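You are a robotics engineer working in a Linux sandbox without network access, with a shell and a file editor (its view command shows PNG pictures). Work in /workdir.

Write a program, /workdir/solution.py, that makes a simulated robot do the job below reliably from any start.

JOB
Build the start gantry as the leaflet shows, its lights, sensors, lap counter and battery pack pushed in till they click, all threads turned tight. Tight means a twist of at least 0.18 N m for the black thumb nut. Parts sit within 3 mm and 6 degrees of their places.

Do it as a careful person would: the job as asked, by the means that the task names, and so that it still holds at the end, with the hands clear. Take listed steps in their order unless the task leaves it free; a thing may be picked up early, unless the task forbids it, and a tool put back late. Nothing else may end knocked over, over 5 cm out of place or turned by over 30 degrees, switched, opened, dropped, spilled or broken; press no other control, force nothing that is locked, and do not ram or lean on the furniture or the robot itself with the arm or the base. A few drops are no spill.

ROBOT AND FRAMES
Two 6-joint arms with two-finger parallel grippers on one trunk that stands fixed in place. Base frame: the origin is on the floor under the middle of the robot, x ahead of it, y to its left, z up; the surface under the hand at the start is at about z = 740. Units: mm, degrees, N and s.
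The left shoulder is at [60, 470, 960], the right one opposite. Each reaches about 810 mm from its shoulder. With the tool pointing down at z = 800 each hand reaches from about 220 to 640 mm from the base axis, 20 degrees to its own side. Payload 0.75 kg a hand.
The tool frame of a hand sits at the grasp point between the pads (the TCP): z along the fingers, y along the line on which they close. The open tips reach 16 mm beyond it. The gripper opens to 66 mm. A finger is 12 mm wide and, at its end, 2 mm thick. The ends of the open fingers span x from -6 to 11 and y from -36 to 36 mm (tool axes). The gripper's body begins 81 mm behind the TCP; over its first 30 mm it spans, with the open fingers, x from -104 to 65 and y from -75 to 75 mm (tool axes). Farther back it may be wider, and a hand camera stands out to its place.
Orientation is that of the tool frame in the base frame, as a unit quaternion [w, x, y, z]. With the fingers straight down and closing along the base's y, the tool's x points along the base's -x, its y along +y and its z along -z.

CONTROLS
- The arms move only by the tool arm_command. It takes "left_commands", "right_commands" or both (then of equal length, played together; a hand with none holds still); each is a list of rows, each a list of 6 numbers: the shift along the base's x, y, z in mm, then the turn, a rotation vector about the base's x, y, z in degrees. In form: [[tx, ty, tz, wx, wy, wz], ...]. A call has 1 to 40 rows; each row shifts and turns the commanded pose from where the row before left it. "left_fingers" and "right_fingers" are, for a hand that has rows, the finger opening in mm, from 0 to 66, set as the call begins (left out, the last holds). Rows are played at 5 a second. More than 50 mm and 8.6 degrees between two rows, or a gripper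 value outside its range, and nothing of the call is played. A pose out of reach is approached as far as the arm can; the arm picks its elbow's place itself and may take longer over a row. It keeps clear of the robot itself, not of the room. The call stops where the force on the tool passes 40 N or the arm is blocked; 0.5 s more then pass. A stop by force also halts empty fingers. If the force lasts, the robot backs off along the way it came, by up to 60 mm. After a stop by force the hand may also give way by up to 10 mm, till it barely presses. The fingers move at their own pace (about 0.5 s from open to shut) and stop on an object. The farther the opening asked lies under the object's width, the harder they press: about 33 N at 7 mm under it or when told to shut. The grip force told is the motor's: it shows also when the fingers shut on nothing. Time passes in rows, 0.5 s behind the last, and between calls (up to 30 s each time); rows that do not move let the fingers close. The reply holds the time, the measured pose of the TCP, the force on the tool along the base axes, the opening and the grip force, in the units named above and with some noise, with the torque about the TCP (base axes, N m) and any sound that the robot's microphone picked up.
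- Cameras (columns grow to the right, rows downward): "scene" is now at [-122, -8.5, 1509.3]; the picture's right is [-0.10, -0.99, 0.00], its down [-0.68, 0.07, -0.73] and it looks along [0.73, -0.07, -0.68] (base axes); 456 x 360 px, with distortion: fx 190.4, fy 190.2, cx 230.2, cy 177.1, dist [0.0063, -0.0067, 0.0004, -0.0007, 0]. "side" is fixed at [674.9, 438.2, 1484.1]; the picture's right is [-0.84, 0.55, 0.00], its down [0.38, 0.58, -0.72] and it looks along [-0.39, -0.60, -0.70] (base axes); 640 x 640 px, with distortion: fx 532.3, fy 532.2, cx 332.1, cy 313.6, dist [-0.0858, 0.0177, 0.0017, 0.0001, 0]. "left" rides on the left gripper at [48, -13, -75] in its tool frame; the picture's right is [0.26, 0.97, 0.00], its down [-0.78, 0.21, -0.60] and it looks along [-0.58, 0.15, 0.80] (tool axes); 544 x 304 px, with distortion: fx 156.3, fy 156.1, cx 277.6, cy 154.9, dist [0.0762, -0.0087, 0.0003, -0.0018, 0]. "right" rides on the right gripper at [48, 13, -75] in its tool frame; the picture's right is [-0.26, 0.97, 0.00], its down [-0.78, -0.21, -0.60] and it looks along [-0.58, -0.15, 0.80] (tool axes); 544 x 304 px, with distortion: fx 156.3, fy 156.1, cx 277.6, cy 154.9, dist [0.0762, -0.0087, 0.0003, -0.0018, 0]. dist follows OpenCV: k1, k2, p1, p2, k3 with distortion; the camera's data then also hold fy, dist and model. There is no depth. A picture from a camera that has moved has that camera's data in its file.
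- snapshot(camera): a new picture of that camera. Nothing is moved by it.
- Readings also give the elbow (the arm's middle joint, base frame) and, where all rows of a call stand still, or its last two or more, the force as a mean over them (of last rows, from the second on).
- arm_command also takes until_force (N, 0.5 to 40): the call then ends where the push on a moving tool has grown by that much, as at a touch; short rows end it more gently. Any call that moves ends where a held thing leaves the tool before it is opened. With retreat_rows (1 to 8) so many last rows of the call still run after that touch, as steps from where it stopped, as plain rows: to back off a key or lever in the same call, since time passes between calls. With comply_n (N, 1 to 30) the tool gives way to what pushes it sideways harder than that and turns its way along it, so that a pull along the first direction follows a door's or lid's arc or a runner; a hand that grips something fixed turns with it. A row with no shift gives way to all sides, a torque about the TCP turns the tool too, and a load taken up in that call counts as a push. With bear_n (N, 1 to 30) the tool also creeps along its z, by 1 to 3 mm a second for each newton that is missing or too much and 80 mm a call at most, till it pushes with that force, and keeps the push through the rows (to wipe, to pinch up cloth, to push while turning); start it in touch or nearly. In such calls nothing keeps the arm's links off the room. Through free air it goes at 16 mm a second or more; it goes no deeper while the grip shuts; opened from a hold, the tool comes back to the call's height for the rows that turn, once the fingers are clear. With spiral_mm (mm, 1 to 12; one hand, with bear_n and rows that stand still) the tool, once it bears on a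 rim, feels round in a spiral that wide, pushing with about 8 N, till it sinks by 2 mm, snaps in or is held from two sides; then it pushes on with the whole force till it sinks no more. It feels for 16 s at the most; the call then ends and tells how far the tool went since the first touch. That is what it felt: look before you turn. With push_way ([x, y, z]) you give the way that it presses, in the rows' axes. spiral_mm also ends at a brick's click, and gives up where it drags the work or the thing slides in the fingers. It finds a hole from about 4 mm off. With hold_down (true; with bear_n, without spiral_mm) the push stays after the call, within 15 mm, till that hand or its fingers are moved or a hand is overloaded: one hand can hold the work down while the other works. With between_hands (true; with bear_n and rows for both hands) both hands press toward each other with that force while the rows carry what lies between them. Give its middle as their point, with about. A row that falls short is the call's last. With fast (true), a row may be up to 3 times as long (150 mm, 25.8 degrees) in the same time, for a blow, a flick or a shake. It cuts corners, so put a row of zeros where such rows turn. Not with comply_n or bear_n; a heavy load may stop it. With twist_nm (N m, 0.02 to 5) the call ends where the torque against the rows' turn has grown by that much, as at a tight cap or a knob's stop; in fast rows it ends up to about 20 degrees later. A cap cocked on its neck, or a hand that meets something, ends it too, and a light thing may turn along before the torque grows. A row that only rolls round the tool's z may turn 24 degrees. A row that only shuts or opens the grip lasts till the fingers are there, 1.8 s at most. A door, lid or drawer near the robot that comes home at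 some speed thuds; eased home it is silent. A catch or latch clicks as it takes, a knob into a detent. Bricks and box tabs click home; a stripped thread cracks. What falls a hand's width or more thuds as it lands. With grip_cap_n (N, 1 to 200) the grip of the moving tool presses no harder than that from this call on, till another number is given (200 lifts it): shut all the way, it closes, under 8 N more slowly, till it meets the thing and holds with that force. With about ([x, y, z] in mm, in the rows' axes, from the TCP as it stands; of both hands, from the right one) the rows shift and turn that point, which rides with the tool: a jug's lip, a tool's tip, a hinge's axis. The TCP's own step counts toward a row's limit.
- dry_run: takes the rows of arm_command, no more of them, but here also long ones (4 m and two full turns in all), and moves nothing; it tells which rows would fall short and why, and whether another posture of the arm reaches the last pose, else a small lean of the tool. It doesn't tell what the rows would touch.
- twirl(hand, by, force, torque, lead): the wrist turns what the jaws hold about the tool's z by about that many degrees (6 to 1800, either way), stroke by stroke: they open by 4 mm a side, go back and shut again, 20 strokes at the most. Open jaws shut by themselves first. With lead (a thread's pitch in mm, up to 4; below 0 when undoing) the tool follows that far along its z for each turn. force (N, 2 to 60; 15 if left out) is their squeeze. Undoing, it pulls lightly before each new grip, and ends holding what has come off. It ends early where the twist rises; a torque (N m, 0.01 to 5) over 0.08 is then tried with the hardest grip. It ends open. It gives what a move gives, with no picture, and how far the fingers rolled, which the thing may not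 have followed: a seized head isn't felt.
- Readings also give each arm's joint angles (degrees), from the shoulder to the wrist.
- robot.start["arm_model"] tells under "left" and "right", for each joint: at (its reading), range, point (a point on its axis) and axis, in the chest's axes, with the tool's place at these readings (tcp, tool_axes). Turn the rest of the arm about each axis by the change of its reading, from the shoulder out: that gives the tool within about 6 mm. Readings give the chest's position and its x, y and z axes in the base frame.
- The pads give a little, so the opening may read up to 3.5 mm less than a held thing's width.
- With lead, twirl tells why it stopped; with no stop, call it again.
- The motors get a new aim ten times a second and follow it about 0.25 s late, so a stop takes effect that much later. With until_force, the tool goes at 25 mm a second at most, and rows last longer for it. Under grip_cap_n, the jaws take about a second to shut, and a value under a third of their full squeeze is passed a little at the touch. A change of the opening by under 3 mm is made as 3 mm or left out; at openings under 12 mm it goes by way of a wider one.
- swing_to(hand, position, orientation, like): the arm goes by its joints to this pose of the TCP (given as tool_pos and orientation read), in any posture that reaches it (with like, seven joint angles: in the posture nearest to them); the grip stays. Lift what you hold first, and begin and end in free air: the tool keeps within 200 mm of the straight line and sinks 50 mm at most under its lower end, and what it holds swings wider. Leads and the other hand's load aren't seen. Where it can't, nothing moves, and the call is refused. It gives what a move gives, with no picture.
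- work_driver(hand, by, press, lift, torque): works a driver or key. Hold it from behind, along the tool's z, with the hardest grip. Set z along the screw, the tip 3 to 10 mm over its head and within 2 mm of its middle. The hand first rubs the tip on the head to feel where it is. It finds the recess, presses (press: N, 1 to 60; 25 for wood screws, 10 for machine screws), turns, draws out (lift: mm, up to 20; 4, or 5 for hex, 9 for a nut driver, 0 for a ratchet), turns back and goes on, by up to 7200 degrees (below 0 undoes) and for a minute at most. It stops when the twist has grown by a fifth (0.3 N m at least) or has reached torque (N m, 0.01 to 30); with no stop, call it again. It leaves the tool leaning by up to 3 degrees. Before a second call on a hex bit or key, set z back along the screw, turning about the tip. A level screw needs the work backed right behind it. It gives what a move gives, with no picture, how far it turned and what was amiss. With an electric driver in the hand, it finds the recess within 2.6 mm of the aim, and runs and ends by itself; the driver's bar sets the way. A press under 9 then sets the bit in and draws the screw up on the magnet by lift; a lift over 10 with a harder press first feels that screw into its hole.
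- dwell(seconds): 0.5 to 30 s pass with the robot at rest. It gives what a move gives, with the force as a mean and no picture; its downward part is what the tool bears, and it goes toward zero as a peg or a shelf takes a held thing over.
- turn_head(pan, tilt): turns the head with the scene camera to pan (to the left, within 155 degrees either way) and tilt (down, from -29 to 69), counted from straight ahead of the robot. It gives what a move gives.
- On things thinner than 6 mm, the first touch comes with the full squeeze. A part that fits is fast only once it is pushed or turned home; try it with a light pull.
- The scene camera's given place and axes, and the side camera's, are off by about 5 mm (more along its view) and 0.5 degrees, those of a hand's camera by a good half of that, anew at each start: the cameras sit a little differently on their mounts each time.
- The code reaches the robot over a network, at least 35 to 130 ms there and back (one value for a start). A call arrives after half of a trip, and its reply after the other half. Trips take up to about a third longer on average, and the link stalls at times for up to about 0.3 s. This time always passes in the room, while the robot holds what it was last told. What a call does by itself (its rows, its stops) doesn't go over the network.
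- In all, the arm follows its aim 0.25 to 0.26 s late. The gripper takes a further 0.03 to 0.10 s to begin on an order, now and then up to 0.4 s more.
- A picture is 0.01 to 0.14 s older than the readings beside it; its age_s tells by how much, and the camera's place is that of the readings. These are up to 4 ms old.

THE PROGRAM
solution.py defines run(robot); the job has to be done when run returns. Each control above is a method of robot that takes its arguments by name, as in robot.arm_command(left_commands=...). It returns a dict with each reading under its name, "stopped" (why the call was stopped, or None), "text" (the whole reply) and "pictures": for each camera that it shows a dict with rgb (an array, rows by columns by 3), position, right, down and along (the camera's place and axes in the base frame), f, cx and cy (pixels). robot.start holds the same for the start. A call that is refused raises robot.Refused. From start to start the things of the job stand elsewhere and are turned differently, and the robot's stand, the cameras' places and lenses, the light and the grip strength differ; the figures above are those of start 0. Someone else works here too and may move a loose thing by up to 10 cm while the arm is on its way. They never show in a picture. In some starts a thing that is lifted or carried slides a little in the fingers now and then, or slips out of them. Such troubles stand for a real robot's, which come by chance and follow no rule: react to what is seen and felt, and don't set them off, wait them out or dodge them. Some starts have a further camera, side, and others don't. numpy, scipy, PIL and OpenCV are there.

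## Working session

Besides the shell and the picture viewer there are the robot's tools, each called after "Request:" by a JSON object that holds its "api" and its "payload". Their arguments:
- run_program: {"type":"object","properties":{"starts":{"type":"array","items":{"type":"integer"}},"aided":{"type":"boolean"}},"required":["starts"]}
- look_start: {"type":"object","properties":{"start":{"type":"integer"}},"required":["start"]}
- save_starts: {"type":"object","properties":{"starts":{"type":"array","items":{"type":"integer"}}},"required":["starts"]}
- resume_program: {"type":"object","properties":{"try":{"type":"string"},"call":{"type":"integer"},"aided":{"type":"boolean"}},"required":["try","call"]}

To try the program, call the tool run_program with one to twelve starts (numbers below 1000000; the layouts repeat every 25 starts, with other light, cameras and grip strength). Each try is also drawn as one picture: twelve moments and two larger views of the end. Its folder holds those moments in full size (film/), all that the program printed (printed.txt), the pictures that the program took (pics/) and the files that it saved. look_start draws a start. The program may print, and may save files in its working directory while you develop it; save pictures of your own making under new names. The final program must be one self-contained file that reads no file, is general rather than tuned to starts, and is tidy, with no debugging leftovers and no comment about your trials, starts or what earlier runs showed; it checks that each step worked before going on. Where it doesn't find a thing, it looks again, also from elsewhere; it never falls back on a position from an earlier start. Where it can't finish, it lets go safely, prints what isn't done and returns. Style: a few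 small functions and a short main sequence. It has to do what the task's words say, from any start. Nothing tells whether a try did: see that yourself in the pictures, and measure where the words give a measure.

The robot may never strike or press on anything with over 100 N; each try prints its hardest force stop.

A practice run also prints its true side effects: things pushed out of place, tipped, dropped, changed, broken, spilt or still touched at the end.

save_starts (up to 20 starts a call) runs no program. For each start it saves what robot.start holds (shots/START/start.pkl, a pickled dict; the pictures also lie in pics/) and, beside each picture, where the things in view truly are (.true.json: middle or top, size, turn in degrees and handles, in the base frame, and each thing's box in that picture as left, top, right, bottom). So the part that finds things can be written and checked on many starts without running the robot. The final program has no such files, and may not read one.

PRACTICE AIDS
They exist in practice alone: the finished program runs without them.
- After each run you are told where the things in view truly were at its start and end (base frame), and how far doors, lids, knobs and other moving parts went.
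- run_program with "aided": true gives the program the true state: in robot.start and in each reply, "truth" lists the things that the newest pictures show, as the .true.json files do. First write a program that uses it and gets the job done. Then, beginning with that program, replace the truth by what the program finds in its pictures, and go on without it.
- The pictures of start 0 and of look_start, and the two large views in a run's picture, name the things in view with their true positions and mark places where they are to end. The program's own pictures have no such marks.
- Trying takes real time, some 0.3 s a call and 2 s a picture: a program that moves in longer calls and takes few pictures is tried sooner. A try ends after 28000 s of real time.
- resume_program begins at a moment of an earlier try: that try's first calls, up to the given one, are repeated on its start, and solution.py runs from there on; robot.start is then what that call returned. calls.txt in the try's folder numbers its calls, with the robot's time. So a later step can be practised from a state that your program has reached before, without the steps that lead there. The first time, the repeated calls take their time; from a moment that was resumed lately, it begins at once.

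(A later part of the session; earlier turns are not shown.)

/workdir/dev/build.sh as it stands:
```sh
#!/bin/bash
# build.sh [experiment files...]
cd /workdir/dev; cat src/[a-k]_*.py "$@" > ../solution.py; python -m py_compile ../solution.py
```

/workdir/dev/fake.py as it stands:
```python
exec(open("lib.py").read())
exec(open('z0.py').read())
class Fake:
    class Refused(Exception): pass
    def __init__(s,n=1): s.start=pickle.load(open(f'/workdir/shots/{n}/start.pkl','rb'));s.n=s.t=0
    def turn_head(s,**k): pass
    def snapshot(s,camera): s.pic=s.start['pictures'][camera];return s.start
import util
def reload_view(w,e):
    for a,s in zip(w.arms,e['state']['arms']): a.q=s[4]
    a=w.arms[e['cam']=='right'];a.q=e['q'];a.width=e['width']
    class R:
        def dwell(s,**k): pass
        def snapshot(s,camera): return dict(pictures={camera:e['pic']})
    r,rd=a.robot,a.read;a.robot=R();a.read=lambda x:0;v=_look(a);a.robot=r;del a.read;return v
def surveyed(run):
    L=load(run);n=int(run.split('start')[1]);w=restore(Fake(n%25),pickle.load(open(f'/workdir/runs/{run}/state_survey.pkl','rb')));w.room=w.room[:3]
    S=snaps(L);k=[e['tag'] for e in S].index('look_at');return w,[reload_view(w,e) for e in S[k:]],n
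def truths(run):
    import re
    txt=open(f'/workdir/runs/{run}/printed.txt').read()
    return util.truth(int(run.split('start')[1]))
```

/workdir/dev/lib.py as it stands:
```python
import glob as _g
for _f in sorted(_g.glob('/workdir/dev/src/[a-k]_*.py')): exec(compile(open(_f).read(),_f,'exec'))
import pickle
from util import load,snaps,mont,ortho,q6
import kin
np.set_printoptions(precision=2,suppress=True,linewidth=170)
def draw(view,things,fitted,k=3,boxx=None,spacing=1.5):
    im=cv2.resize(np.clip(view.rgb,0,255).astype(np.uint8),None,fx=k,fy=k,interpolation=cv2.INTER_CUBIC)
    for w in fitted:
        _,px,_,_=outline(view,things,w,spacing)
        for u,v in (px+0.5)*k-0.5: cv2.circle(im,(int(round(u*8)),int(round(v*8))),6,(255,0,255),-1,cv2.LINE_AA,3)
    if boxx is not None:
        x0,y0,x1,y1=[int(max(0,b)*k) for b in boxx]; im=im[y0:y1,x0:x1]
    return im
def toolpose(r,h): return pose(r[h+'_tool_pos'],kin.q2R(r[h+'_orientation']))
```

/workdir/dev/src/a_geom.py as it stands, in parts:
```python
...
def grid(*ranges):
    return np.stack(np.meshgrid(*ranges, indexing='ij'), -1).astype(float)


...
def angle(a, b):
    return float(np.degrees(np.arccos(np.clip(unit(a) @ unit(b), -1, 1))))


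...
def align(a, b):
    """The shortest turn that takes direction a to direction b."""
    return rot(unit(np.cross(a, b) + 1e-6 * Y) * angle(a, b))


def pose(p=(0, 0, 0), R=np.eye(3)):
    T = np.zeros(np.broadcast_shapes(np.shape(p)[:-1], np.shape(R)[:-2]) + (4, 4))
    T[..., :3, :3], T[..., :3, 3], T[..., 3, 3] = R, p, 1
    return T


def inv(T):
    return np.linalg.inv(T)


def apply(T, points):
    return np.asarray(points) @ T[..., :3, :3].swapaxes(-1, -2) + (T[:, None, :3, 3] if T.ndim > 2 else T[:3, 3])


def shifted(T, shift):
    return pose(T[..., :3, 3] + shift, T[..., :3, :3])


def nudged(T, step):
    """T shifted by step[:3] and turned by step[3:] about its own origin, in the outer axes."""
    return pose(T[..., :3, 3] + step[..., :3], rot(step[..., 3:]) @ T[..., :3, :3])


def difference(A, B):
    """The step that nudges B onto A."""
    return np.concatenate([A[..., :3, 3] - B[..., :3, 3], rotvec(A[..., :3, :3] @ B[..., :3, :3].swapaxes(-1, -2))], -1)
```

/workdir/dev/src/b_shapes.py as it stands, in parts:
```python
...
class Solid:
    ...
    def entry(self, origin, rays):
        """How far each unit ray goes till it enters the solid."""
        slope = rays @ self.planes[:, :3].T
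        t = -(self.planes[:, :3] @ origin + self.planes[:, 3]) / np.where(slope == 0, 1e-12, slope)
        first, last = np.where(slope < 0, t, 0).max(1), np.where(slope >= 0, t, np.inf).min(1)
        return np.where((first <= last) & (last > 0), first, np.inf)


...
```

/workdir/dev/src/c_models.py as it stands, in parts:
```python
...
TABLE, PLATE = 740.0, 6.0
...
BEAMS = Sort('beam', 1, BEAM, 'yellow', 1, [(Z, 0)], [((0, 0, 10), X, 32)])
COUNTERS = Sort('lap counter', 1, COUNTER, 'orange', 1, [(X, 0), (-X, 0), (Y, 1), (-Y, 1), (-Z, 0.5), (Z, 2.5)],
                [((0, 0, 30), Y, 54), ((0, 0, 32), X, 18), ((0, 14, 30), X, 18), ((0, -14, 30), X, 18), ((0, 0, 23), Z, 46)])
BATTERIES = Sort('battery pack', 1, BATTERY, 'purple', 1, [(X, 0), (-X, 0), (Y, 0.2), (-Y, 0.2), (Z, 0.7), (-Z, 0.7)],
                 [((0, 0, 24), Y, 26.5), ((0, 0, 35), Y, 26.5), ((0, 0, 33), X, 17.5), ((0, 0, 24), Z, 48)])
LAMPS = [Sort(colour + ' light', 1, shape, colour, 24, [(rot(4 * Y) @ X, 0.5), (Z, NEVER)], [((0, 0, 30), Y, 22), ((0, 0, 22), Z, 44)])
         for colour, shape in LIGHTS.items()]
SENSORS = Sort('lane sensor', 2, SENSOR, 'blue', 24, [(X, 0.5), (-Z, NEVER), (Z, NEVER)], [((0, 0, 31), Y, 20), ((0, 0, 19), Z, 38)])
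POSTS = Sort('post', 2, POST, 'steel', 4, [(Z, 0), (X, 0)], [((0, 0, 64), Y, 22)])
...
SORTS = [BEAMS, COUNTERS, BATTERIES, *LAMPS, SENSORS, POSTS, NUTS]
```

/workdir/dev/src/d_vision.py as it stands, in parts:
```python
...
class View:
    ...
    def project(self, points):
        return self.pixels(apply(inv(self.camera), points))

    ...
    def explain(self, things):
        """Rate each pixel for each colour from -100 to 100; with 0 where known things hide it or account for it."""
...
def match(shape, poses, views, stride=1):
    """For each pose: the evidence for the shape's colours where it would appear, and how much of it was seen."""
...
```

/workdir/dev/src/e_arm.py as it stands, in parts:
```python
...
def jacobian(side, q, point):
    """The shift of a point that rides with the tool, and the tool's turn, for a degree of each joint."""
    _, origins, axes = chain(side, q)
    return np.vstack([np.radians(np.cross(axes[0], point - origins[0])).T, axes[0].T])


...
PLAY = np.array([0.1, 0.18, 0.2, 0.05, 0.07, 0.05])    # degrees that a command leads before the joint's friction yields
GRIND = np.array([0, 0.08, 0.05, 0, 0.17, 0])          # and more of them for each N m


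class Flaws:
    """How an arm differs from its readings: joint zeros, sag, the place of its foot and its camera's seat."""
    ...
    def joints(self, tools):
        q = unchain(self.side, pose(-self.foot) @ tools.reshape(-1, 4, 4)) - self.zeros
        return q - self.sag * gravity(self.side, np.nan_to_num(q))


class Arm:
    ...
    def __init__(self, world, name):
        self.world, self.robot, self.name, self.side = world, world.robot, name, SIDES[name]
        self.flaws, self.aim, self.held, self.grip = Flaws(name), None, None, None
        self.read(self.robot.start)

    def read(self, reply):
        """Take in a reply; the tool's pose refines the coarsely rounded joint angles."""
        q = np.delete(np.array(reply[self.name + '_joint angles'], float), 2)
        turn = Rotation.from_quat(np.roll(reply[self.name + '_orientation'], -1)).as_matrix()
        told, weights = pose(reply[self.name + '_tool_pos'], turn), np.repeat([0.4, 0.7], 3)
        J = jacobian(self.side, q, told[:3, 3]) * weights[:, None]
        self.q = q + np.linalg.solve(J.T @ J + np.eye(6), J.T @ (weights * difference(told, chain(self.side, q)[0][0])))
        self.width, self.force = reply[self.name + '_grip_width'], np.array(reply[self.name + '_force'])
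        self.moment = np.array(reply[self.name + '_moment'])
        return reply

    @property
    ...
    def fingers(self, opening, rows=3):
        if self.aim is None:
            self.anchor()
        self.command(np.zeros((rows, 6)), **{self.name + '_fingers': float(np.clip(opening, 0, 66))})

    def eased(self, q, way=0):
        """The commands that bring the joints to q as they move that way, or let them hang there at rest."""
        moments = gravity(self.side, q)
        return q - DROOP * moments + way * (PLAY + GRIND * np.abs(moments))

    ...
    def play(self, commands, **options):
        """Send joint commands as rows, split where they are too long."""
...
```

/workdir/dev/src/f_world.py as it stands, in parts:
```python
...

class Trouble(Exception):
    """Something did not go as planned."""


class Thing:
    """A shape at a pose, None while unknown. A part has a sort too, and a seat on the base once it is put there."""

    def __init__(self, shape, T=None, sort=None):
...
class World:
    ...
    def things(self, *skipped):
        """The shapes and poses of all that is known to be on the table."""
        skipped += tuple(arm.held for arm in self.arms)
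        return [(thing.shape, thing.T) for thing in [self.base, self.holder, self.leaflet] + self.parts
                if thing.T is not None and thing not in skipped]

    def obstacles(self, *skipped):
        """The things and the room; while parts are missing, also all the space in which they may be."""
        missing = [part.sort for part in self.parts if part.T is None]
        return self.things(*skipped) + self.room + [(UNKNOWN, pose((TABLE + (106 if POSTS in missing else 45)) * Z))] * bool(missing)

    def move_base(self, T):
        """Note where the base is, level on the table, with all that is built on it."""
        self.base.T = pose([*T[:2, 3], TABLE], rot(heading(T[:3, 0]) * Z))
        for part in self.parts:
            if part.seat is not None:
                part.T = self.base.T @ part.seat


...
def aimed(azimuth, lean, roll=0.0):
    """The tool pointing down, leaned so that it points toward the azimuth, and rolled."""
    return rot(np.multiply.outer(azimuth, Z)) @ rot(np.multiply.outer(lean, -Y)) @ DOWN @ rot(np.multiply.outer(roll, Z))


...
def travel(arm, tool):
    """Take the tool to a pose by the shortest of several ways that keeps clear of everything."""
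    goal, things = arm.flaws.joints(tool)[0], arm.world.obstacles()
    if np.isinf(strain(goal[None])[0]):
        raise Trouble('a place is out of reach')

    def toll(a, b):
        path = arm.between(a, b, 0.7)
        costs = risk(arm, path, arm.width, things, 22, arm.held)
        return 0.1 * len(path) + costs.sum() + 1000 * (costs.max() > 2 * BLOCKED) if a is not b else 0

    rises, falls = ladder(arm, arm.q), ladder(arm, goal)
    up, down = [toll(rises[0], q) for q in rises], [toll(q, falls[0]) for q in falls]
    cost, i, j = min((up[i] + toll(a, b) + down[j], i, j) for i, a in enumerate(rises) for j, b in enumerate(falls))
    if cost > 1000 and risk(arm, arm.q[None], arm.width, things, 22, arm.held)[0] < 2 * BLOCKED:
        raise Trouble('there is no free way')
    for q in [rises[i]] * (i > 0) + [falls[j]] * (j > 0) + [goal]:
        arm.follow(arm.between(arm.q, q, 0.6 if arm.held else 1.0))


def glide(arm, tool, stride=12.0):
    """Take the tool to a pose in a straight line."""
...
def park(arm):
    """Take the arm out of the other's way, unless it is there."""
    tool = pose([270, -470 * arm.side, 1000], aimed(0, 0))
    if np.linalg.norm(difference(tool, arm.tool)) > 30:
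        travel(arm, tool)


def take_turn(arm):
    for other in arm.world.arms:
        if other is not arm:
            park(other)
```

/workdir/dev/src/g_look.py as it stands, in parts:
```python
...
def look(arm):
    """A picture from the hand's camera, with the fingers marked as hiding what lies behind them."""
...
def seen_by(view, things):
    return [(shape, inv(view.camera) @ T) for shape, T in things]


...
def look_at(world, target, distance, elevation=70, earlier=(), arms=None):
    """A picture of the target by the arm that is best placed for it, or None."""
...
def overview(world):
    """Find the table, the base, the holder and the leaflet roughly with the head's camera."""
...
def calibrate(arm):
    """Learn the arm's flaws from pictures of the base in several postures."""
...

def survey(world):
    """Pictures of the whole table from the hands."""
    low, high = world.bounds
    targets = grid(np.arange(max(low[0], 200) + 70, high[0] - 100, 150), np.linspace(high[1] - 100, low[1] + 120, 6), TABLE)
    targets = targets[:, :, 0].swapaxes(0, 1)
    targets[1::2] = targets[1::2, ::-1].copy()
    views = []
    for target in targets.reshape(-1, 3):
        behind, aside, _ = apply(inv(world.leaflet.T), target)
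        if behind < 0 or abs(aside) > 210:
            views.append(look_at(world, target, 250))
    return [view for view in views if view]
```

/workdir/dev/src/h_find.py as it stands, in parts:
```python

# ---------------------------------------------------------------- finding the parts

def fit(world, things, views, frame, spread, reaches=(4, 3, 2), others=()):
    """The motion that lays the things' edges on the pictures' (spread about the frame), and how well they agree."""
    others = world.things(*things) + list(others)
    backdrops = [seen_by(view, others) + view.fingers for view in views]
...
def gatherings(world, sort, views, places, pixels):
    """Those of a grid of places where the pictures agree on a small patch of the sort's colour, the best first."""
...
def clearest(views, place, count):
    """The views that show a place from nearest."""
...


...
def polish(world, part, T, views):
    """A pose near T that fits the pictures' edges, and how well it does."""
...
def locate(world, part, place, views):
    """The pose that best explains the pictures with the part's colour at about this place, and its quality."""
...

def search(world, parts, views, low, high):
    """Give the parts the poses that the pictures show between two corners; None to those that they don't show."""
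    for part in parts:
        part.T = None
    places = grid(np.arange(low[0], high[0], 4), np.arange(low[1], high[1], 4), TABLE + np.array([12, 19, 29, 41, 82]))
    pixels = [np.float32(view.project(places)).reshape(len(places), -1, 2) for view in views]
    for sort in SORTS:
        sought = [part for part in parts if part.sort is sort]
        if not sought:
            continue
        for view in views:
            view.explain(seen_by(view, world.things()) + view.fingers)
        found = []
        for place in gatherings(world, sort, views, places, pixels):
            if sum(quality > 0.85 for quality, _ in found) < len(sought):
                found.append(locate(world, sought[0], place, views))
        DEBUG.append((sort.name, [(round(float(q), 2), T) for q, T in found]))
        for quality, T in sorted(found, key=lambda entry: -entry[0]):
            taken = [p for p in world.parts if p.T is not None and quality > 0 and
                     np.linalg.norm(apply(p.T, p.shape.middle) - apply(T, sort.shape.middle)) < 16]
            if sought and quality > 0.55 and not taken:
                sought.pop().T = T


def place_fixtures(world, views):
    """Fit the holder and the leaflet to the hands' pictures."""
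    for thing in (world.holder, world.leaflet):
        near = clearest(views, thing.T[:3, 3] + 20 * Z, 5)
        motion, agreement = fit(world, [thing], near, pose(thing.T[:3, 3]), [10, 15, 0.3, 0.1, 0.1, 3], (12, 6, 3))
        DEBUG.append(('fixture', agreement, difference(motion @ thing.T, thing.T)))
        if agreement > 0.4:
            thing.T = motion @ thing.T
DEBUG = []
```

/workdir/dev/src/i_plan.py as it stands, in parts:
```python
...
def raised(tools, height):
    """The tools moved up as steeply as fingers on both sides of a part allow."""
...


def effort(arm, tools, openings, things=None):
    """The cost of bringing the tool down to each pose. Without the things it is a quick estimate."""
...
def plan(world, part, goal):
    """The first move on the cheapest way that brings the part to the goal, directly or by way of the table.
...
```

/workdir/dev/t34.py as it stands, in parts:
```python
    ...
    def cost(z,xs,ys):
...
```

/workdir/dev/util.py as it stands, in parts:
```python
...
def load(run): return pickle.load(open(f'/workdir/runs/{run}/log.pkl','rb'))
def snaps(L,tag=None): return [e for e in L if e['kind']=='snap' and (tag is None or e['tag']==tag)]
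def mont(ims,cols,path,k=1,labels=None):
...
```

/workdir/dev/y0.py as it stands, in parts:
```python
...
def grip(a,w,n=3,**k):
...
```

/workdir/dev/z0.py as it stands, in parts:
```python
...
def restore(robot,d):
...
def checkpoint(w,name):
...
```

```bash
cd /workdir/dev; python - <<'E'
p='src/h_find.py';s=open(p).read()
a=s.index("def search(");
s=s[:a]+'''def search(world, parts, views, low, high):
    """Give the parts the poses that the pictures show between two corners. Returns the places that are in doubt."""
    for part in parts:
        part.T = None
    places = grid(np.arange(low[0], high[0], 4), np.arange(low[1], high[1], 4), TABLE + np.array([12, 19, 29, 41, 82]))
    pixels, doubts = [np.float32(view.project(places)).reshape(len(places), -1, 2) for view in views], []
    for sort in [sort for sort in SORTS if any(part.sort is sort for part in parts)]:
        sought, found = [part for part in parts if part.sort is sort], []
        for view in views:
            view.explain(seen_by(view, world.things()) + view.fingers)
        for place in gatherings(world, sort, views, places, pixels):
            if sum(quality > SURE for quality, _ in found) < len(sought):
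                found.append(locate(world, sought[0], place, views))
        DEBUG.append((sort.name, [(round(float(q), 2), T) for q, T in found]))
        for quality, T in sorted(found, key=lambda entry: -entry[0]):
            if sought and quality > 0.35:
                middle = apply(T, sort.shape.middle)
                if all(np.linalg.norm(apply(p.T, p.shape.middle) - middle) > 16 for p in world.parts if p.T is not None):
                    sought.pop().T = T
                    doubts += [middle] * int(quality < SURE)
    return doubts


def find(world, parts, near=None):
    """Find the parts: round the place `near` first, then all over the table, with closer looks where there is doubt."""
    views = []
    for turn in range(near is None, 4):
        if turn:
            views += survey(world, views)
            if turn == 1 and near is None:
                place_fixtures(world, views)
            low, high = world.bounds - [[45], [0]]
        else:
            for offset in [0, 70 * Y, -70 * Y]:
                views += filter(None, [look_at(world, near * [1, 1, 0] + TABLE * Z + offset, 210, 65, views)])
            low, high = near - 150, near + 150
        doubts = search(world, parts, views, low, high)
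        for _ in range(2):
            closer = [view for place in doubts for view in [look_at(world, place, 150, 55, clearest(views, place, 2))] if view]
            if closer:
                views += closer
                doubts = search(world, parts, views, low, high)
        if all(part.T is not None for part in parts) and (turn > 1 or not doubts):
            return
    raise Trouble('not found: ' + ', '.join(part.sort.name for part in parts if part.T is None))


def place_fixtures(world, views):
    """Fit the holder and the leaflet to the hands' pictures."""
    for thing in (world.holder, world.leaflet):
        near = clearest(views, thing.T[:3, 3] + 20 * Z, 5)
        motion, agreement = fit(world, [thing], near, pose(thing.T[:3, 3]), [10, 15, 0.3, 0.1, 0.1, 3], (12, 6, 3))
        DEBUG.append(('fixture', agreement, difference(motion @ thing.T, thing.T)))
        if agreement > 0.35:
            thing.T = motion @ thing.T
DEBUG = []
'''
s=s.replace("# ---------------------------------------------------------------- finding the parts\n","# ---------------------------------------------------------------- finding the parts\n\nSURE = 0.8  # the quality from which a pose is trusted\n\n")
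s=s.replace("quality > 0.85 for","quality > SURE for")
open(p,'w').write(s)
p='src/g_look.py';s=open(p).read()
s=s.replace('''def survey(world):
    """Pictures of the whole table from the hands."""''','''def survey(world, earlier):
    """Pictures of the whole table from the hands, from other sides than the earlier ones."""''')
s=s.replace("look_at(world, target, 250))","look_at(world, target, 250, 70, earlier))")
open(p,'w').write(s)
p='src/e_arm.py';s=open(p).read()
s=s.replace("GRIND = np.array([0, 0.08, 0.05, 0, 0.17, 0])          # and more of them for each N m\n",
"GRIND = np.array([0, 0.08, 0.05, 0, 0.17, 0])          # and more of them for each N m\nGIVE = np.array([0.7, 0.28, 0.2, 1.2, 0.4, 4.0])       # degrees that a joint gives way for each N m of a push\n")
s=s.replace("""        self.flaws, self.aim, self.held, self.grip = Flaws(name), None, None, None
""","""        self.flaws, self.aim, self.held, self.grip = Flaws(name), None, None, None
        self.way, self.trim, self.clicks = 0, 0, 0
""")
s=s.replace("""        self.moment = np.array(reply[self.name + '_moment'])
""","""        self.moment = np.array(reply[self.name + '_moment'])
        self.clicks += 'click' in reply['text']
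""")
open(p,'w').write(s)
E
cat > src/j_skills.py <<'E'


# ---------------------------------------------------------------- fine moves

def settle(arm, tool, tries=3, run_up=9):
    """Bring the tool to a pose from above, so that each joint's friction is known, and trim off what it misses by."""
    path = arm.flaws.joints(raised(tool, np.outer([1.3, 1, 0.7, 0.4, 0.2, 0, 0], [run_up])))
    if not np.isfinite(path).all():
        raise Trouble('a place is out of reach')
    arm.way = np.sign(path[-1] - path[0]) * (np.abs(path[-1] - path[0]) > 0.05)
    for attempt in range(tries):
        arm.play(np.vstack([arm.eased(path[:1].repeat(2, 0), -arm.way), arm.eased(path, arm.way)]) + arm.trim)
        miss = difference(tool, arm.tool)
        if attempt == tries - 1 or (np.abs(miss) < [0.4, 0.4, 1, 0.5, 0.5, 0.4]).all():
            break
        arm.trim = np.clip(arm.trim + (0.7 if attempt else 1) * (path[-1] - arm.q), -1.5, 1.5)


def sink(arm, start, end, force=0.0, point=None):
    """Go on from a settled pose to a lower one, pushing down at the point with a force that rises to that many N."""
    step = difference(end, start)
    count = int(max(np.linalg.norm(step[:3]) / 2.5, force / 6)) + 1
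    shares = np.r_[np.arange(1, count + 1) / count, 1]
    path = arm.flaws.joints(nudged(start, np.outer(shares, step)))
    if not np.isfinite(path).all():
        raise Trouble('a place is out of reach')
    moments = -force * np.degrees(jacobian(arm.side, path[-1], end[:3, 3] if point is None else point)[2]) / 1000
    arm.play(arm.eased(path, arm.way) + arm.trim + np.outer(shares, GIVE * moments))


def approach(arm, tool, height):
    take_turn(arm)
    arm.trim = 0
    travel(arm, raised(tool, height))


def best_spin(arm, sort, T, grip, width):
    """Of the poses that look like T, the one in which the part is best reached with this grip, and the cost."""
    costs = effort(arm, T @ sort.spins @ inv(grip), width + SLACK, arm.world.obstacles(*[p for p in arm.world.parts if p.T is T]))
    return T @ sort.spins[costs.argmin()], costs.min()


# ---------------------------------------------------------------- taking and setting down

def pick(arm, part, grip, width):
    """Take the part with that grip, after a last look at it."""
    world, sort = arm.world, part.sort
    part.T = best_spin(arm, sort, part.T, grip, width)[0]
    take_turn(arm)
    arm.fingers(min(width + 24, 66), 1)
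    approach(arm, part.T @ inv(grip), 45)
    view = look(arm)
    view.explain(seen_by(view, world.things(part)) + view.fingers)
    T, agreement = polish(world, part, part.T, [view])
    score, seen = match(part.shape, T[None], [view])
    NOTE('pick', sort.name, arm.name, agreement, score[0] / (seen[0] + 1), difference(T @ pose(part.shape.middle), part.T @ pose(part.shape.middle)))
    if agreement < 0.3 or score[0] < 0:
        raise Lost(part)
    part.T = min(T @ sort.spins, key=lambda spun: np.abs(spun - part.T).sum())
    tool = part.T @ inv(grip)
    arm.fingers(width + SLACK, 1)
    glide(arm, raised(tool, 36))
    settle(arm, raised(tool, 24), 2)
    sink(arm, raised(tool, 24), tool)
    miss = difference(tool, arm.tool)
    NOTE('  miss', miss)
    if np.linalg.norm(miss[:3]) > 5:
        raise Trouble(f'the fingers did not get down round the {sort.name}', tool)
    arm.fingers(0, 5)
    NOTE('  width', arm.width, width)
    if abs(arm.width + 1 - width) > 3.5:
        arm.fingers(width + SLACK)
        raise Lost(part, tool)
    arm.held, arm.grip = part, inv(arm.tool) @ part.T
    closing = arm.grip[:3, np.abs(arm.grip[1, :3]).argmax()] if len(sort.spins) <= 4 else Y
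    arm.grip = pose(R=align(closing * np.sign(closing[1]), Y)) @ arm.grip
    arm.grip[1, 3] += grip[1, 3] - arm.grip[1, 3]
    glide(arm, shifted(arm.tool, 45 * Z), 8)


def check_grip(arm, view, spread):
    """Fit the held part's pose in the hand to the picture."""
    part = arm.held
    part.T = arm.tool @ arm.grip
    motion, agreement = fit(arm.world, [part], [view], arm.tool @ pose([4.5, 0, 10]), spread, (5, 3, 2))
    NOTE('  grip', agreement, difference(inv(arm.tool) @ motion @ part.T @ inv(arm.grip) @ pose([4.5, 0, 10]), pose([4.5, 0, 10])))
    part.T = motion @ part.T
    arm.grip = inv(arm.tool) @ part.T
    return agreement


def let_go(arm):
    arm.held.T, arm.held = arm.tool @ arm.grip, None
    arm.fingers(arm.width + 1 + SLACK, 4)
    glide(arm, raised(arm.tool, 35), 7)


def set_down(arm, T):
    """Put the held part on the table."""
    part = arm.held
    T = best_spin(arm, part.sort, T, arm.grip, arm.width)[0]
    approach(arm, T @ inv(arm.grip), 35)
    check_grip(arm, look(arm), [2, 0.4, 2, 1, 4, 1])
    tool = T @ inv(arm.grip)
    glide(arm, raised(tool, 18))
    settle(arm, raised(tool, 7), 2)
    sink(arm, raised(tool, 7), raised(tool, -2.5))
    NOTE('  down', difference(arm.tool, tool))
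    let_go(arm)
    part.T = pose([*part.T[:2, 3], T[2, 3]], T[:3, :3])


# ---------------------------------------------------------------- putting in

def sight_gantry(arm, view, place, spread):
    """The base's pose as this picture shows it, traced on what is built at the height of the place."""
    world = arm.world
    built = [part for part in world.parts if part.seat is not None and part.sort in (POSTS, BEAMS)]
    traced = [part for part in built if part.sort is BEAMS] if place[2] > TABLE + 75 else [world.base]
    held = [(arm.held.shape, arm.tool @ arm.grip)] if arm.held else []
    motion, agreement = fit(world, traced or [world.base] + built, [view], pose(place), spread, (6, 4, 2, 2), held)
    NOTE('  gantry', agreement, difference(motion @ pose(place), pose(place)))
    if agreement < 0.4:
        raise Lost(world.base)
    base = motion @ world.base.T
    world.move_base(base)
    return base


def insert(arm, seat, depth):
    """Put the held part into its seat on the base, which it enters by that depth."""
    world, part = arm.world, arm.held
    seat = inv(world.base.T) @ best_spin(arm, part.sort, shifted(world.base.T @ seat, 2 * Z), arm.grip, arm.width)[0]
    seat, base = shifted(seat, -2 * Z), world.base.T
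    approach(arm, base @ seat @ inv(arm.grip), depth + 25)
    for attempt in range(9):
        view = look(arm)
        check_grip(arm, view, [2, 0.4, 2, 1, 4, 1] if attempt < 1 else [0.7, 0.3, 0.7, 0.5, 1.5, 0.5])
        base = sight_gantry(arm, view, (base @ seat)[:3, 3], [4, 4, 2, 0.5, 0.5, 1.5])
        goal = base @ seat
        tool = shifted(goal, (depth + 4) * Z) @ inv(arm.grip)
        miss = apply(part.T, part.shape.points) - apply(tool @ arm.grip, part.shape.points)
        off = np.linalg.norm(miss[part.shape.points[:, 2] < 2, :2], axis=1).max()
        NOTE('  off', attempt, off, difference(part.T, tool @ arm.grip))
        if attempt and off < 0.5 + 0.15 * attempt:
            sink(arm, aim, shifted(aim, -(aim[2, 3] - tool[2, 3] + depth + 6) * Z))
            gap = ((arm.tool @ arm.grip)[2, 3] - goal[2, 3])
            NOTE('  gap', gap, difference(arm.tool @ arm.grip, goal), arm.force)
            if gap < depth - 4:
                let_go(arm)
                part.seat = seat
                return world.move_base(base)
        aim = tool
        settle(arm, aim)
    raise Trouble(f'the {part.sort.name} does not go in', tool)


def press(world, part):
    """Push the part home with the fingertips till it clicks."""
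    top = part.shape.points[:, 2].max() * Z
    turns = aimed(*grid(np.arange(0, 360, 15), [0, 10, 20, 30, 40], [0, 180]).reshape(-1, 3).T)
    tips = pose(-turns @ [5, 0, 16] + turns[:, :, 0] * 4.5 * np.sign(turns[:, 2:, 0].round(2)), turns)
    tools = pose(apply(part.T, top)) @ tips
    costs = [effort(arm, tools, 6, world.obstacles(part)) + 12 * (1 + turns[:, 2, 2]) for arm in world.arms]
    side, best = np.unravel_index(np.argmin(costs), np.shape(costs))
    arm = world.arms[side]
    take_turn(arm)
    arm.fingers(40, 1)
    approach(arm, tools[best], 30)
    view = look(arm)
    base = sight_gantry(arm, view, part.T[:3, 3], [4, 4, 2, 0.5, 0.5, 1.5])
    place = apply(base @ part.seat, top)
    motion, agreement = fit(world, [part], [view], part.T, [0.7, 0.7, 3, 2, 2, 2])
    NOTE('press', part.sort.name, arm.name, angle(-turns[best][:, 2], Z), agreement, difference(motion @ part.T, base @ part.seat))
    tool = pose(place) @ tips[best]
    arm.fingers(6, 3)
    settle(arm, raised(tool, 9), 2)
    sink(arm, raised(tool, 9), tool)
    NOTE('  touch', difference(arm.tool, tool), arm.force)
    clicks = arm.clicks
    for force in (4, 8, 12, 16, 20, 24, 28, 32):
        arm.play(arm.eased(arm.flaws.joints(tool), arm.way).repeat(3, 0) + arm.trim - GIVE * force * np.degrees(jacobian(arm.side, arm.q, place)[2]) / 1000)
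        NOTE('  push', force, difference(arm.tool, tool), arm.force)
        if arm.clicks > clicks:
            break
    glide(arm, raised(tool, 30), 5)
    if arm.clicks == clicks:
        raise Trouble(f'the {part.sort.name} did not click')
E
python - <<'E'
p='/workdir/dev/src/f_world.py';s=open(p).read()
s=s.replace('''class Trouble(Exception):
    """Something did not go as planned."""
''','''class Trouble(Exception):
    """Something did not go as planned: what it was, and maybe the tool's pose that is not to be tried again."""


class Lost(Trouble):
    """A thing is not where it was thought to be."""
''')
open(p,'w').write(s)
E
cat >> z0.py <<'E'
def NOTE(*a):
    print(*[('%.2f'%x if isinstance(x,(float,np.floating)) else np.round(x,1).tolist() if isinstance(x,np.ndarray) else x) for x in a])
E
cat > z2.py <<'E'
def bring(w,sort,seat,depth):
    seat=pose(seat);loose=[p for p in w.parts if p.sort is sort and p.seat is None];held=[a.held for a in w.arms if a.held]
    for k in range(8):
        held=[a.held for a in w.arms if a.held]
        (c,a,g,wd,tg),p=min([(plan(w,p,shifted(w.base.T@seat,2*Z)),p) for p in held or loose],key=lambda r:r[0][0]);NOTE('plan',sort.name,c,a.name,wd,None if tg is None else tg[:3,3])
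        if not a.held: pick(a,p,g,wd)
        elif tg is not None: set_down(a,tg)
        else: insert(a,seat,depth);return p
def main(robot):
    w=World(robot)
    for a in w.arms: park(a)
    overview(w)
    for a in w.arms: calibrate(a)
    find(w,w.parts);checkpoint(w,'found')
    for y in(150,-150): bring(w,POSTS,(25,y,6),19.6)
    bring(w,BEAMS,(25,0,86),26);checkpoint(w,'beam')
    for y in(-85,85): press(w,bring(w,SENSORS,(25,y,80),22))
    checkpoint(w,'sensors')
    for s,y in zip(LAMPS,(40,0,-40)): press(w,bring(w,s,(25,y,89),13))
    checkpoint(w,'lamps')
    press(w,bring(w,COUNTERS,(-33,137,6),10.5));press(w,bring(w,BATTERIES,(-33,-148,6),15.8))
    for a in w.arms: park(a)
E
./build.sh z0.py z2.py
```

```text
(no output)
```

Request:
{"api": "run_program", "payload": {"starts": [104], "aided": true}}

```text
start 104: the program crashed; ended at 564 s after 278 calls; force stops 1, the hardest at 40 N; side effects: gantry sensor is still touched; picture: runs/020_start104/film.png
truly, at the start (base frame, mm): gantry beam middle [260.0, -31.0, 748.0], turned -94.0 degrees; gantry post middle [486.0, 139.0, 793.0], turned -89.0 degrees; gantry post middle [540.0, 220.0, 793.0], turned -67.0 degrees; black thumb nut middle [300.0, 253.0, 747.0], turned 134.0 degrees; black thumb nut middle [528.0, 293.0, 747.0], turned -153.0 degrees; lane sensor middle [325.0, -61.0, 750.0], turned 147.0 degrees; lane sensor middle [418.0, -504.0, 750.0], turned -74.0 degrees; red start light middle [263.0, -508.0, 752.0], turned -170.0 degrees; yellow start light middle [456.0, -438.0, 752.0], turned -43.0 degrees; green start light middle [427.0, -305.0, 766.0], turned 27.0 degrees; lap counter middle [244.0, -326.0, 749.0], turned 57.0 degrees; battery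 pack middle [294.0, -466.0, 749.0], turned -89.0 degrees; start line base middle [435.0, -65.0, 753.0], turned -90.0 degrees; leaflet middle [604.0, -294.0, 873.0], turned -89.0 degrees
truly, at the end (base frame, mm): gantry beam middle [462.0, -64.0, 834.0], turned -90.0 degrees; gantry post middle [461.0, 85.0, 799.0], turned 0.0 degrees; gantry post middle [461.0, -215.0, 799.0], turned 0.0 degrees; black thumb nut middle [300.0, 253.0, 747.0], turned 134.0 degrees; black thumb nut middle [528.0, 293.0, 747.0], turned -153.0 degrees; lane sensor middle [325.0, -61.0, 750.0], turned 147.0 degrees; lane sensor middle [462.0, -152.0, 839.0], turned -74.0 degrees; red start light middle [263.0, -508.0, 752.0], turned -170.0 degrees; yellow start light middle [456.0, -438.0, 752.0], turned -43.0 degrees; green start light middle [427.0, -305.0, 766.0], turned 27.0 degrees; lap counter middle [244.0, -326.0, 749.0], turned 57.0 degrees; battery pack middle [294.0, -466.0, 749.0], turned -89.0 degrees; start line base middle [435.0, -65.0, 753.0], turned -90.0 degrees; leaflet middle [604.0, -294.0, 873.0], turned -89.0 degrees
76.  8.] t 557.2
  push 4 [3.8, -1.6, 5.7, 0.4, -0.7, 0.2] [2.9, 0.6, 17.3]
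      ** lag right [11.   1.5 28.2  2.2 -2.7  0.3] [38. 40. 66. -2. 76.  8.] t 558.3
  push 8 [3.8, -1.8, 5.8, 0.5, -0.7, 0.1] [1.8, 2.6, 21.8]
      ** lag right [12.   3.1 34.1  2.5 -3.   0.4] [38. 40. 66. -2. 76.  8.] t 559.5
  push 12 [3.2, -1.7, 5.5, 0.3, -0.5, 0.2] [-7.2, -6.9, 22.0]
      ** lag right [14.1  4.4 40.3  3.  -3.7  0.4] [38. 40. 66. -2. 76.  8.] t 560.6
  push 16 [3.7, -1.8, 5.5, 0.3, -0.6, 0.2] [-1.4, -0.6, 31.2]
      ** lag right [15.7  5.9 46.5  3.5 -4.3  0.4] [38. 40. 66. -3. 76.  8.] t 561.8
  push 20 [3.6, -1.8, 5.5, 0.2, -0.7, 0.1] [-8.2, -5.6, 33.1]
      ** lag right [17.5  7.4 52.6  4.  -4.9  0.4] [38. 40. 66. -3. 76.  8.] t 563.0
  push 24 [3.6, -1.9, 5.5, 0.2, -0.7, 0.1] [-3.4, -2.7, 39.4]
      || stops so far: 1, the hardest at 40 N
      || stopped in row 1 (right hand): the force on the tool passed its limit at 40 N (the readings are from after the stop); the commanded pose is now the measured one
      ** lag right [19.6  9.7 58.7  4.5 -5.6  0.4] [38. 40. 66. -3. 76.  8.] t 563.7
Traceback (most recent call last):
  File "solution.py", line 1496, in run
    try: main(Spy(robot))
         ~~~~^^^^^^^^^^^^
  File "solution.py", line 1516, in main
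    for y in(-85,85): press(w,bring(w,SENSORS,(25,y,80),22))
                      ~~~~~^^^^^^^^^^^^^^^^^^^^^^^^^^^^^^^^^
  File "solution.py", line 1445, in press
    arm.play(arm.eased(arm.flaws.joints(tool), arm.way).repeat(3, 0) + arm.trim - GIVE * force * np.degrees(jacobian(arm.side, arm.q, place)[2]) / 1000)
    ~~~~~~~~^^^^^^^^^^^^^^^^^^^^^^^^^^^^^^^^^^^^^^^^^^^^^^^^^^^^^^^^^^^^^^^^^^^^^^^^^^^^^^^^^^^^^^^^^^^^^^^^^^^^^^^^^^^^^^^^^^^^^^^^^^^^^^^^^^^^^^^^^^^^
  File "solution.py", line 655, in play
    self.command(difference(batch[1:], batch[:-1]), **options)
    ~~~~~~~~~~~~^^^^^^^^^^^^^^^^^^^^^^^^^^^^^^^^^^^^^^^^^^^^^^
  File "solution.py", line 1484, in _logged
    try: return _cmd(a,rows,**k)
                ~~~~^^^^^^^^^^^^
  File "solution.py", line 624, in command
    raise Trouble(reply['stopped'])
<run_path>.Trouble: stopped in row 1 (right hand): the force on the tool passed its limit at 40 N (the readings are from after the stop); the commanded pose is now the measured one
```

```bash
cd /workdir; grep -v '\*\* lag' runs/020_start104/printed.txt | head -90 | cut -c1-170
```

```text
CHECKPOINT found call 100 t 176.8 cpu 36
plan post 0.31 left 22 None
pick post left 0.87 0.94 [-0.5, 0.5, -1.9, -0.3, 0.3, 0.4]
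  miss [0.4, -0.3, -0.9, -0.0, -0.1, -0.1]
  width 21.30 22
plan post 0.16 left 22.30 None
  grip 0.73 [0.0, 0.9, 0.5, 0.4, 0.6, -0.4]
  gantry 0.84 [0.1, 0.1, 0.7, 0.1, -0.1, 0.0]
  off 0 1.87 [-0.7, 1.6, 18.7, 0.7, -0.0, 0.5]
  grip 0.76 [-0.0, -0.0, 0.1, 0.0, -0.0, -0.0]
  gantry 0.83 [0.1, 0.0, 0.8, 0.1, -0.1, -0.0]
  off 1 1.32 [-0.8, -1.0, 0.5, -0.3, 0.2, 0.0]
  grip 0.78 [-0.0, 0.1, -0.1, -0.3, -0.2, 0.0]
  gantry 0.84 [-0.2, -0.4, 0.7, 0.0, -0.1, 0.0]
  off 2 1.61 [1.5, 0.6, 0.7, -0.1, -0.1, 0.2]
  grip 0.69 [0.1, -0.0, -0.0, -0.1, -0.0, 0.1]
  gantry 0.84 [-0.1, 0.2, 0.5, 0.0, -0.1, 0.0]
  off 3 0.53 [0.2, 0.5, -1.1, 0.0, 0.0, -0.1]
  gap -2.39 [-0.9, -1.0, -2.4, -0.3, 0.0, -0.0] [-1.2, 1.0, 2.0]
plan post 3.62 left 22 [339.0, 35.0, 740.0]
pick post left 0.89 0.95 [-0.5, -0.1, -1.6, 0.5, -0.1, -0.2]
  miss [1.1, -0.5, 0.3, -0.3, -0.4, 0.0]
  width 20.90 22
plan post 3.46 left 21.90 [339.0, 35.0, 740.0]
  grip 0.78 [-0.0, 0.7, -0.2, 0.6, 0.1, 0.4]
  down [0.5, -0.4, -1.8, -0.3, 0.0, 0.2]
plan post 0.30 right 22 None
pick post right 0.76 0.84 [-1.9, 0.6, -1.5, 0.1, -0.3, 0.4]
  miss [-0.7, 0.3, -0.6, 0.1, 0.0, 0.3]
  width 20.90 22
plan post 0.15 right 21.90 None
  grip 0.78 [-0.8, -0.5, 2.5, -0.1, 0.8, 0.1]
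  gantry 0.87 [0.7, -0.7, 0.7, -0.3, -0.4, -0.1]
  off 0 1.64 [-1.5, -0.4, 16.5, 0.0, -0.2, -0.1]
  grip 0.73 [0.0, -0.0, 0.1, 0.1, 0.1, 0.1]
  gantry 0.89 [-0.2, 0.1, 0.8, -0.3, -0.4, -0.0]
  off 1 0.29 [0.1, -0.2, -1.4, 0.0, 0.1, 0.3]
  gap -2.86 [0.0, 0.5, -2.9, 0.0, 0.2, 0.2] [0.3, 1.2, 3.3]
plan beam 1.11 right 32 None
pick beam right 0.83 0.86 [-0.7, -1.4, -2.0, -0.0, 0.4, -0.2]
  miss [-1.0, 1.0, 1.3, -0.0, -0.0, 0.5]
  width 31.50 32
plan beam 0.15 right 32.50 None
  grip 0.77 [-0.5, 0.0, 0.2, 0.4, -0.1, -0.4]
  gantry 0.84 [-0.9, 0.7, 0.7, 0.1, -0.2, 0.1]
  off 0 3.98 [2.6, -2.7, 18.5, -0.0, 0.4, 0.1]
  grip 0.77 [0.0, -0.0, 0.0, 0.1, 0.0, 0.0]
  gantry 0.91 [-0.6, -0.3, 0.5, 0.1, -0.3, -0.0]
  off 1 1.57 [0.4, 0.7, 0.5, -0.0, 0.3, 0.4]
  grip 0.76 [0.0, -0.0, 0.0, 0.1, -0.0, 0.0]
  gantry 0.90 [-0.4, -0.1, 0.5, 0.1, -0.3, 0.0]
  off 2 1.17 [-0.5, -0.3, -0.6, 0.1, 0.0, 0.2]
  grip 0.76 [-0.0, 0.0, -0.0, 0.0, 0.0, 0.0]
  gantry 0.90 [-0.6, -0.3, 0.3, 0.0, -0.3, 0.0]
  off 3 0.82 [-0.3, 0.4, -0.8, -0.0, 0.1, 0.1]
  gap 15.01 [3.3, 5.5, 15.0, 1.3, -1.3, 1.0] [-0.8, -2.3, 17.5]
CHECKPOINT beam call 217 t 449.1 cpu 51
plan lane sensor 3.46 right 20 None
pick lane sensor right 0.84 0.75 [0.0, -1.1, 0.7, 48.6, -173.3, -0.2]
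  miss [0.9, 0.7, 0.3, 0.0, -0.3, -0.3]
  width 18.60 20
plan lane sensor 1.30 right 19.60 None
  grip 0.52 [0.2, 0.1, -0.4, 0.1, 0.4, -0.0]
  gantry 0.84 [-0.2, -1.3, 1.6, 0.4, 1.0, -0.1]
  off 0 2.04 [1.8, -0.8, 19.0, 0.0, -1.2, -0.0]
  grip 0.58 [-0.1, 0.0, -0.1, 0.0, 0.1, 0.1]
  gantry 0.78 [1.5, -0.5, 1.6, 0.3, 0.4, 0.1]
  off 1 1.16 [0.2, -1.1, -0.4, -0.1, 0.9, -0.3]
  grip 0.51 [-0.1, -0.0, -0.0, 0.0, 0.0, 0.1]
  gantry 0.81 [0.4, -0.3, 1.8, 0.4, 0.6, -0.0]
  off 2 0.14 [0.1, -0.0, -0.4, -0.3, -0.1, -0.1]
  gap 22.19 [6.3, 2.4, 22.2, 1.9, -0.3, -1.1] [-9.1, -7.2, 23.6]
  grip 0.63 [0.2, -0.0, -0.0, 0.1, -0.7, 0.2]
  gantry 0.80 [0.7, 0.6, 1.8, 0.2, 0.3, 0.0]
  off 3 2.18 [-0.0, -2.2, -0.8, -0.9, 0.5, 0.0]
  grip 0.63 [0.0, -0.0, -0.1, 0.0, -0.1, 0.1]
  gantry 0.81 [0.6, -0.6, 1.5, 0.4, 0.7, -0.1]
  off 4 0.78 [-0.3, -0.7, -0.6, -0.7, -0.2, -0.1]
  gap 22.72 [6.3, 1.8, 22.7, 1.9, -0.5, -1.4] [-11.3, -8.6, 24.6]
  grip 0.59 [0.0, -0.1, 0.1, 0.1, 0.3, 0.2]
  gantry 0.83 [1.0, 0.3, 1.9, 0.3, 0.8, 0.0]
  off 5 0.99 [0.1, -1.0, -0.5, 0.0, -0.1, -0.3]
  gap 1.35 [0.7, -1.9, 1.3, 0.4, -0.0, -0.3] [-3.7, -2.6, 7.2]
  gantry 0.73 [1.9, -1.8, -3.7, 0.4, 0.1, 0.2]
press lane sensor right 0.00 0.59 [-0.1, 0.3, 2.7, 0.6, -0.1, 0.0]
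  touch [3.9, -1.3, 6.6, 0.4, -0.7, 0.2] [5.8, 3.1, 13.2]
      || heard: snap
  push 4 [3.8, -1.6, 5.7, 0.4, -0.7, 0.2] [2.9, 0.6, 17.3]
  push 8 [3.8, -1.8, 5.8, 0.5, -0.7, 0.1] [1.8, 2.6, 21.8]
  push 12 [3.2, -1.7, 5.5, 0.3, -0.5, 0.2] [-7.2, -6.9, 22.0]
```

View /workdir/runs/020_start104/film.png

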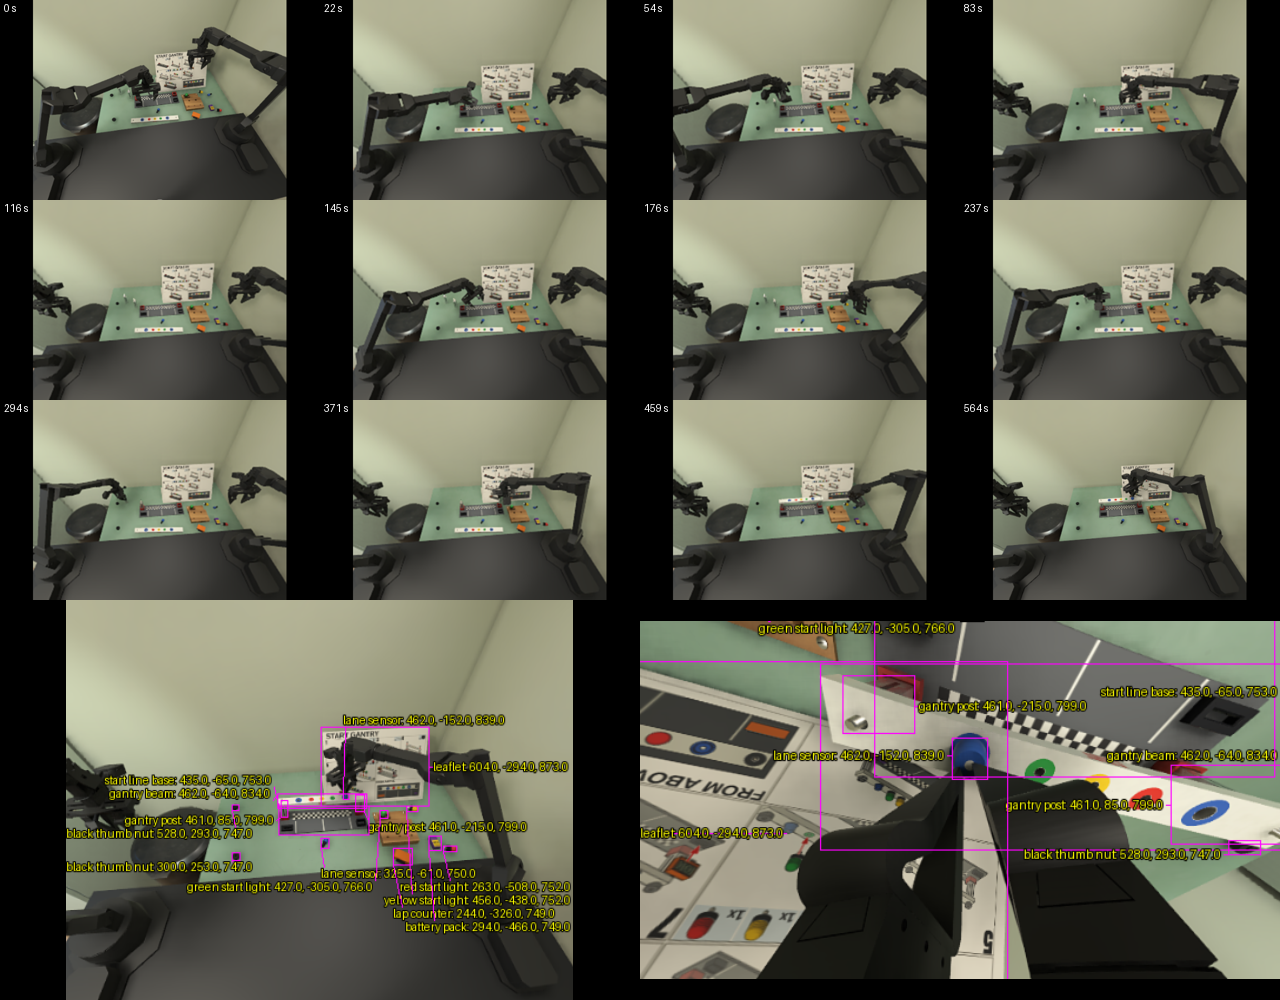

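```bash
cd /workdir/dev; cat > ov.py <<'E'
"""ov.py RUN k idx... : overlays of the state AFTER the fit of each snap (state of the next snap is used for the grip)"""
exec(open("fake.py").read())
import sys
run=sys.argv[1];k=float(sys.argv[2]);L=load(run);S=snaps(L);n=int(run.split('start')[1])
if len(sys.argv)<4: print([(i,e['tag'],e['cam'][0]) for i,e in enumerate(S)]);sys.exit()
def NOTE(*a): pass
ims=[]
for i in map(int,sys.argv[3:]):
    e=S[i];w=restore(Fake(n%25),e['state']);v=reload_view(w,e);a=w.arms[e['cam']=='right'];th=[]
    if a.held: check_grip(a,v,[2,.4,2,1,4,1]);th=[(a.held.shape,a.held.T)]
    if e['tag'] in('insert','press','screw'):
        try: B=sight_gantry(a,v,a.tool[:3,3]-20*Z,[4,4,2,.5,.5,1.5])
        except Trouble: B=w.base.T
        w.base.T=B
        for p in w.parts:
            if p.seat is not None: p.T=B@p.seat
    sc=seen_by(v,th+w.things())+v.fingers
    ims.append(draw(v,sc,range(len(sc)),k,(90,0,454,304) if k>2 else None,2.5))
mont(ims,2,'../v/a.png',labels=sys.argv[3:])
E
python ov.py 020_start104 2; 
```

```text
[(0, 'calibrate', 'l'), (1, 'calibrate', 'l'), (2, 'calibrate', 'l'), (3, 'calibrate', 'l'), (4, 'calibrate', 'l'), (5, 'calibrate', 'l'), (6, 'calibrate', 'r'), (7, 'calibrate', 'r'), (8, 'calibrate', 'r'), (9, 'calibrate', 'r'), (10, 'calibrate', 'r'), (11, 'calibrate', 'r'), (12, 'look_at', 'l'), (13, 'look_at', 'l'), (14, 'look_at', 'l'), (15, 'look_at', 'l'), (16, 'look_at', 'l'), (17, 'look_at', 'l'), (18, 'look_at', 'l'), (19, 'look_at', 'l'), (20, 'look_at', 'l'), (21, 'look_at', 'r'), (22, 'look_at', 'r'), (23, 'look_at', 'r'), (24, 'look_at', 'r'), (25, 'look_at', 'r'), (26, 'look_at', 'r'), (27, 'pick', 'l'), (28, 'insert', 'l'), (29, 'insert', 'l'), (30, 'insert', 'l'), (31, 'insert', 'l'), (32, 'pick', 'l'), (33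, 'set_down', 'l'), (34, 'pick', 'r'), (35, 'insert', 'r'), (36, 'insert', 'r'), (37, 'pick', 'r'), (38, 'insert', 'r'), (39, 'insert', 'r'), (40, 'insert', 'r'), (41, 'insert', 'r'), (42, 'pick', 'r'), (43, 'insert', 'r'), (44, 'insert', 'r'), (45, 'insert', 'r'), (46, 'insert', 'r'), (47, 'insert', 'r'), (48, 'insert', 'r'), (49, 'press', 'r')]
```

```bash
cd /workdir/dev; python ov.py 020_start104 2.1 41 42 45 49
```

```text
(no output)
```

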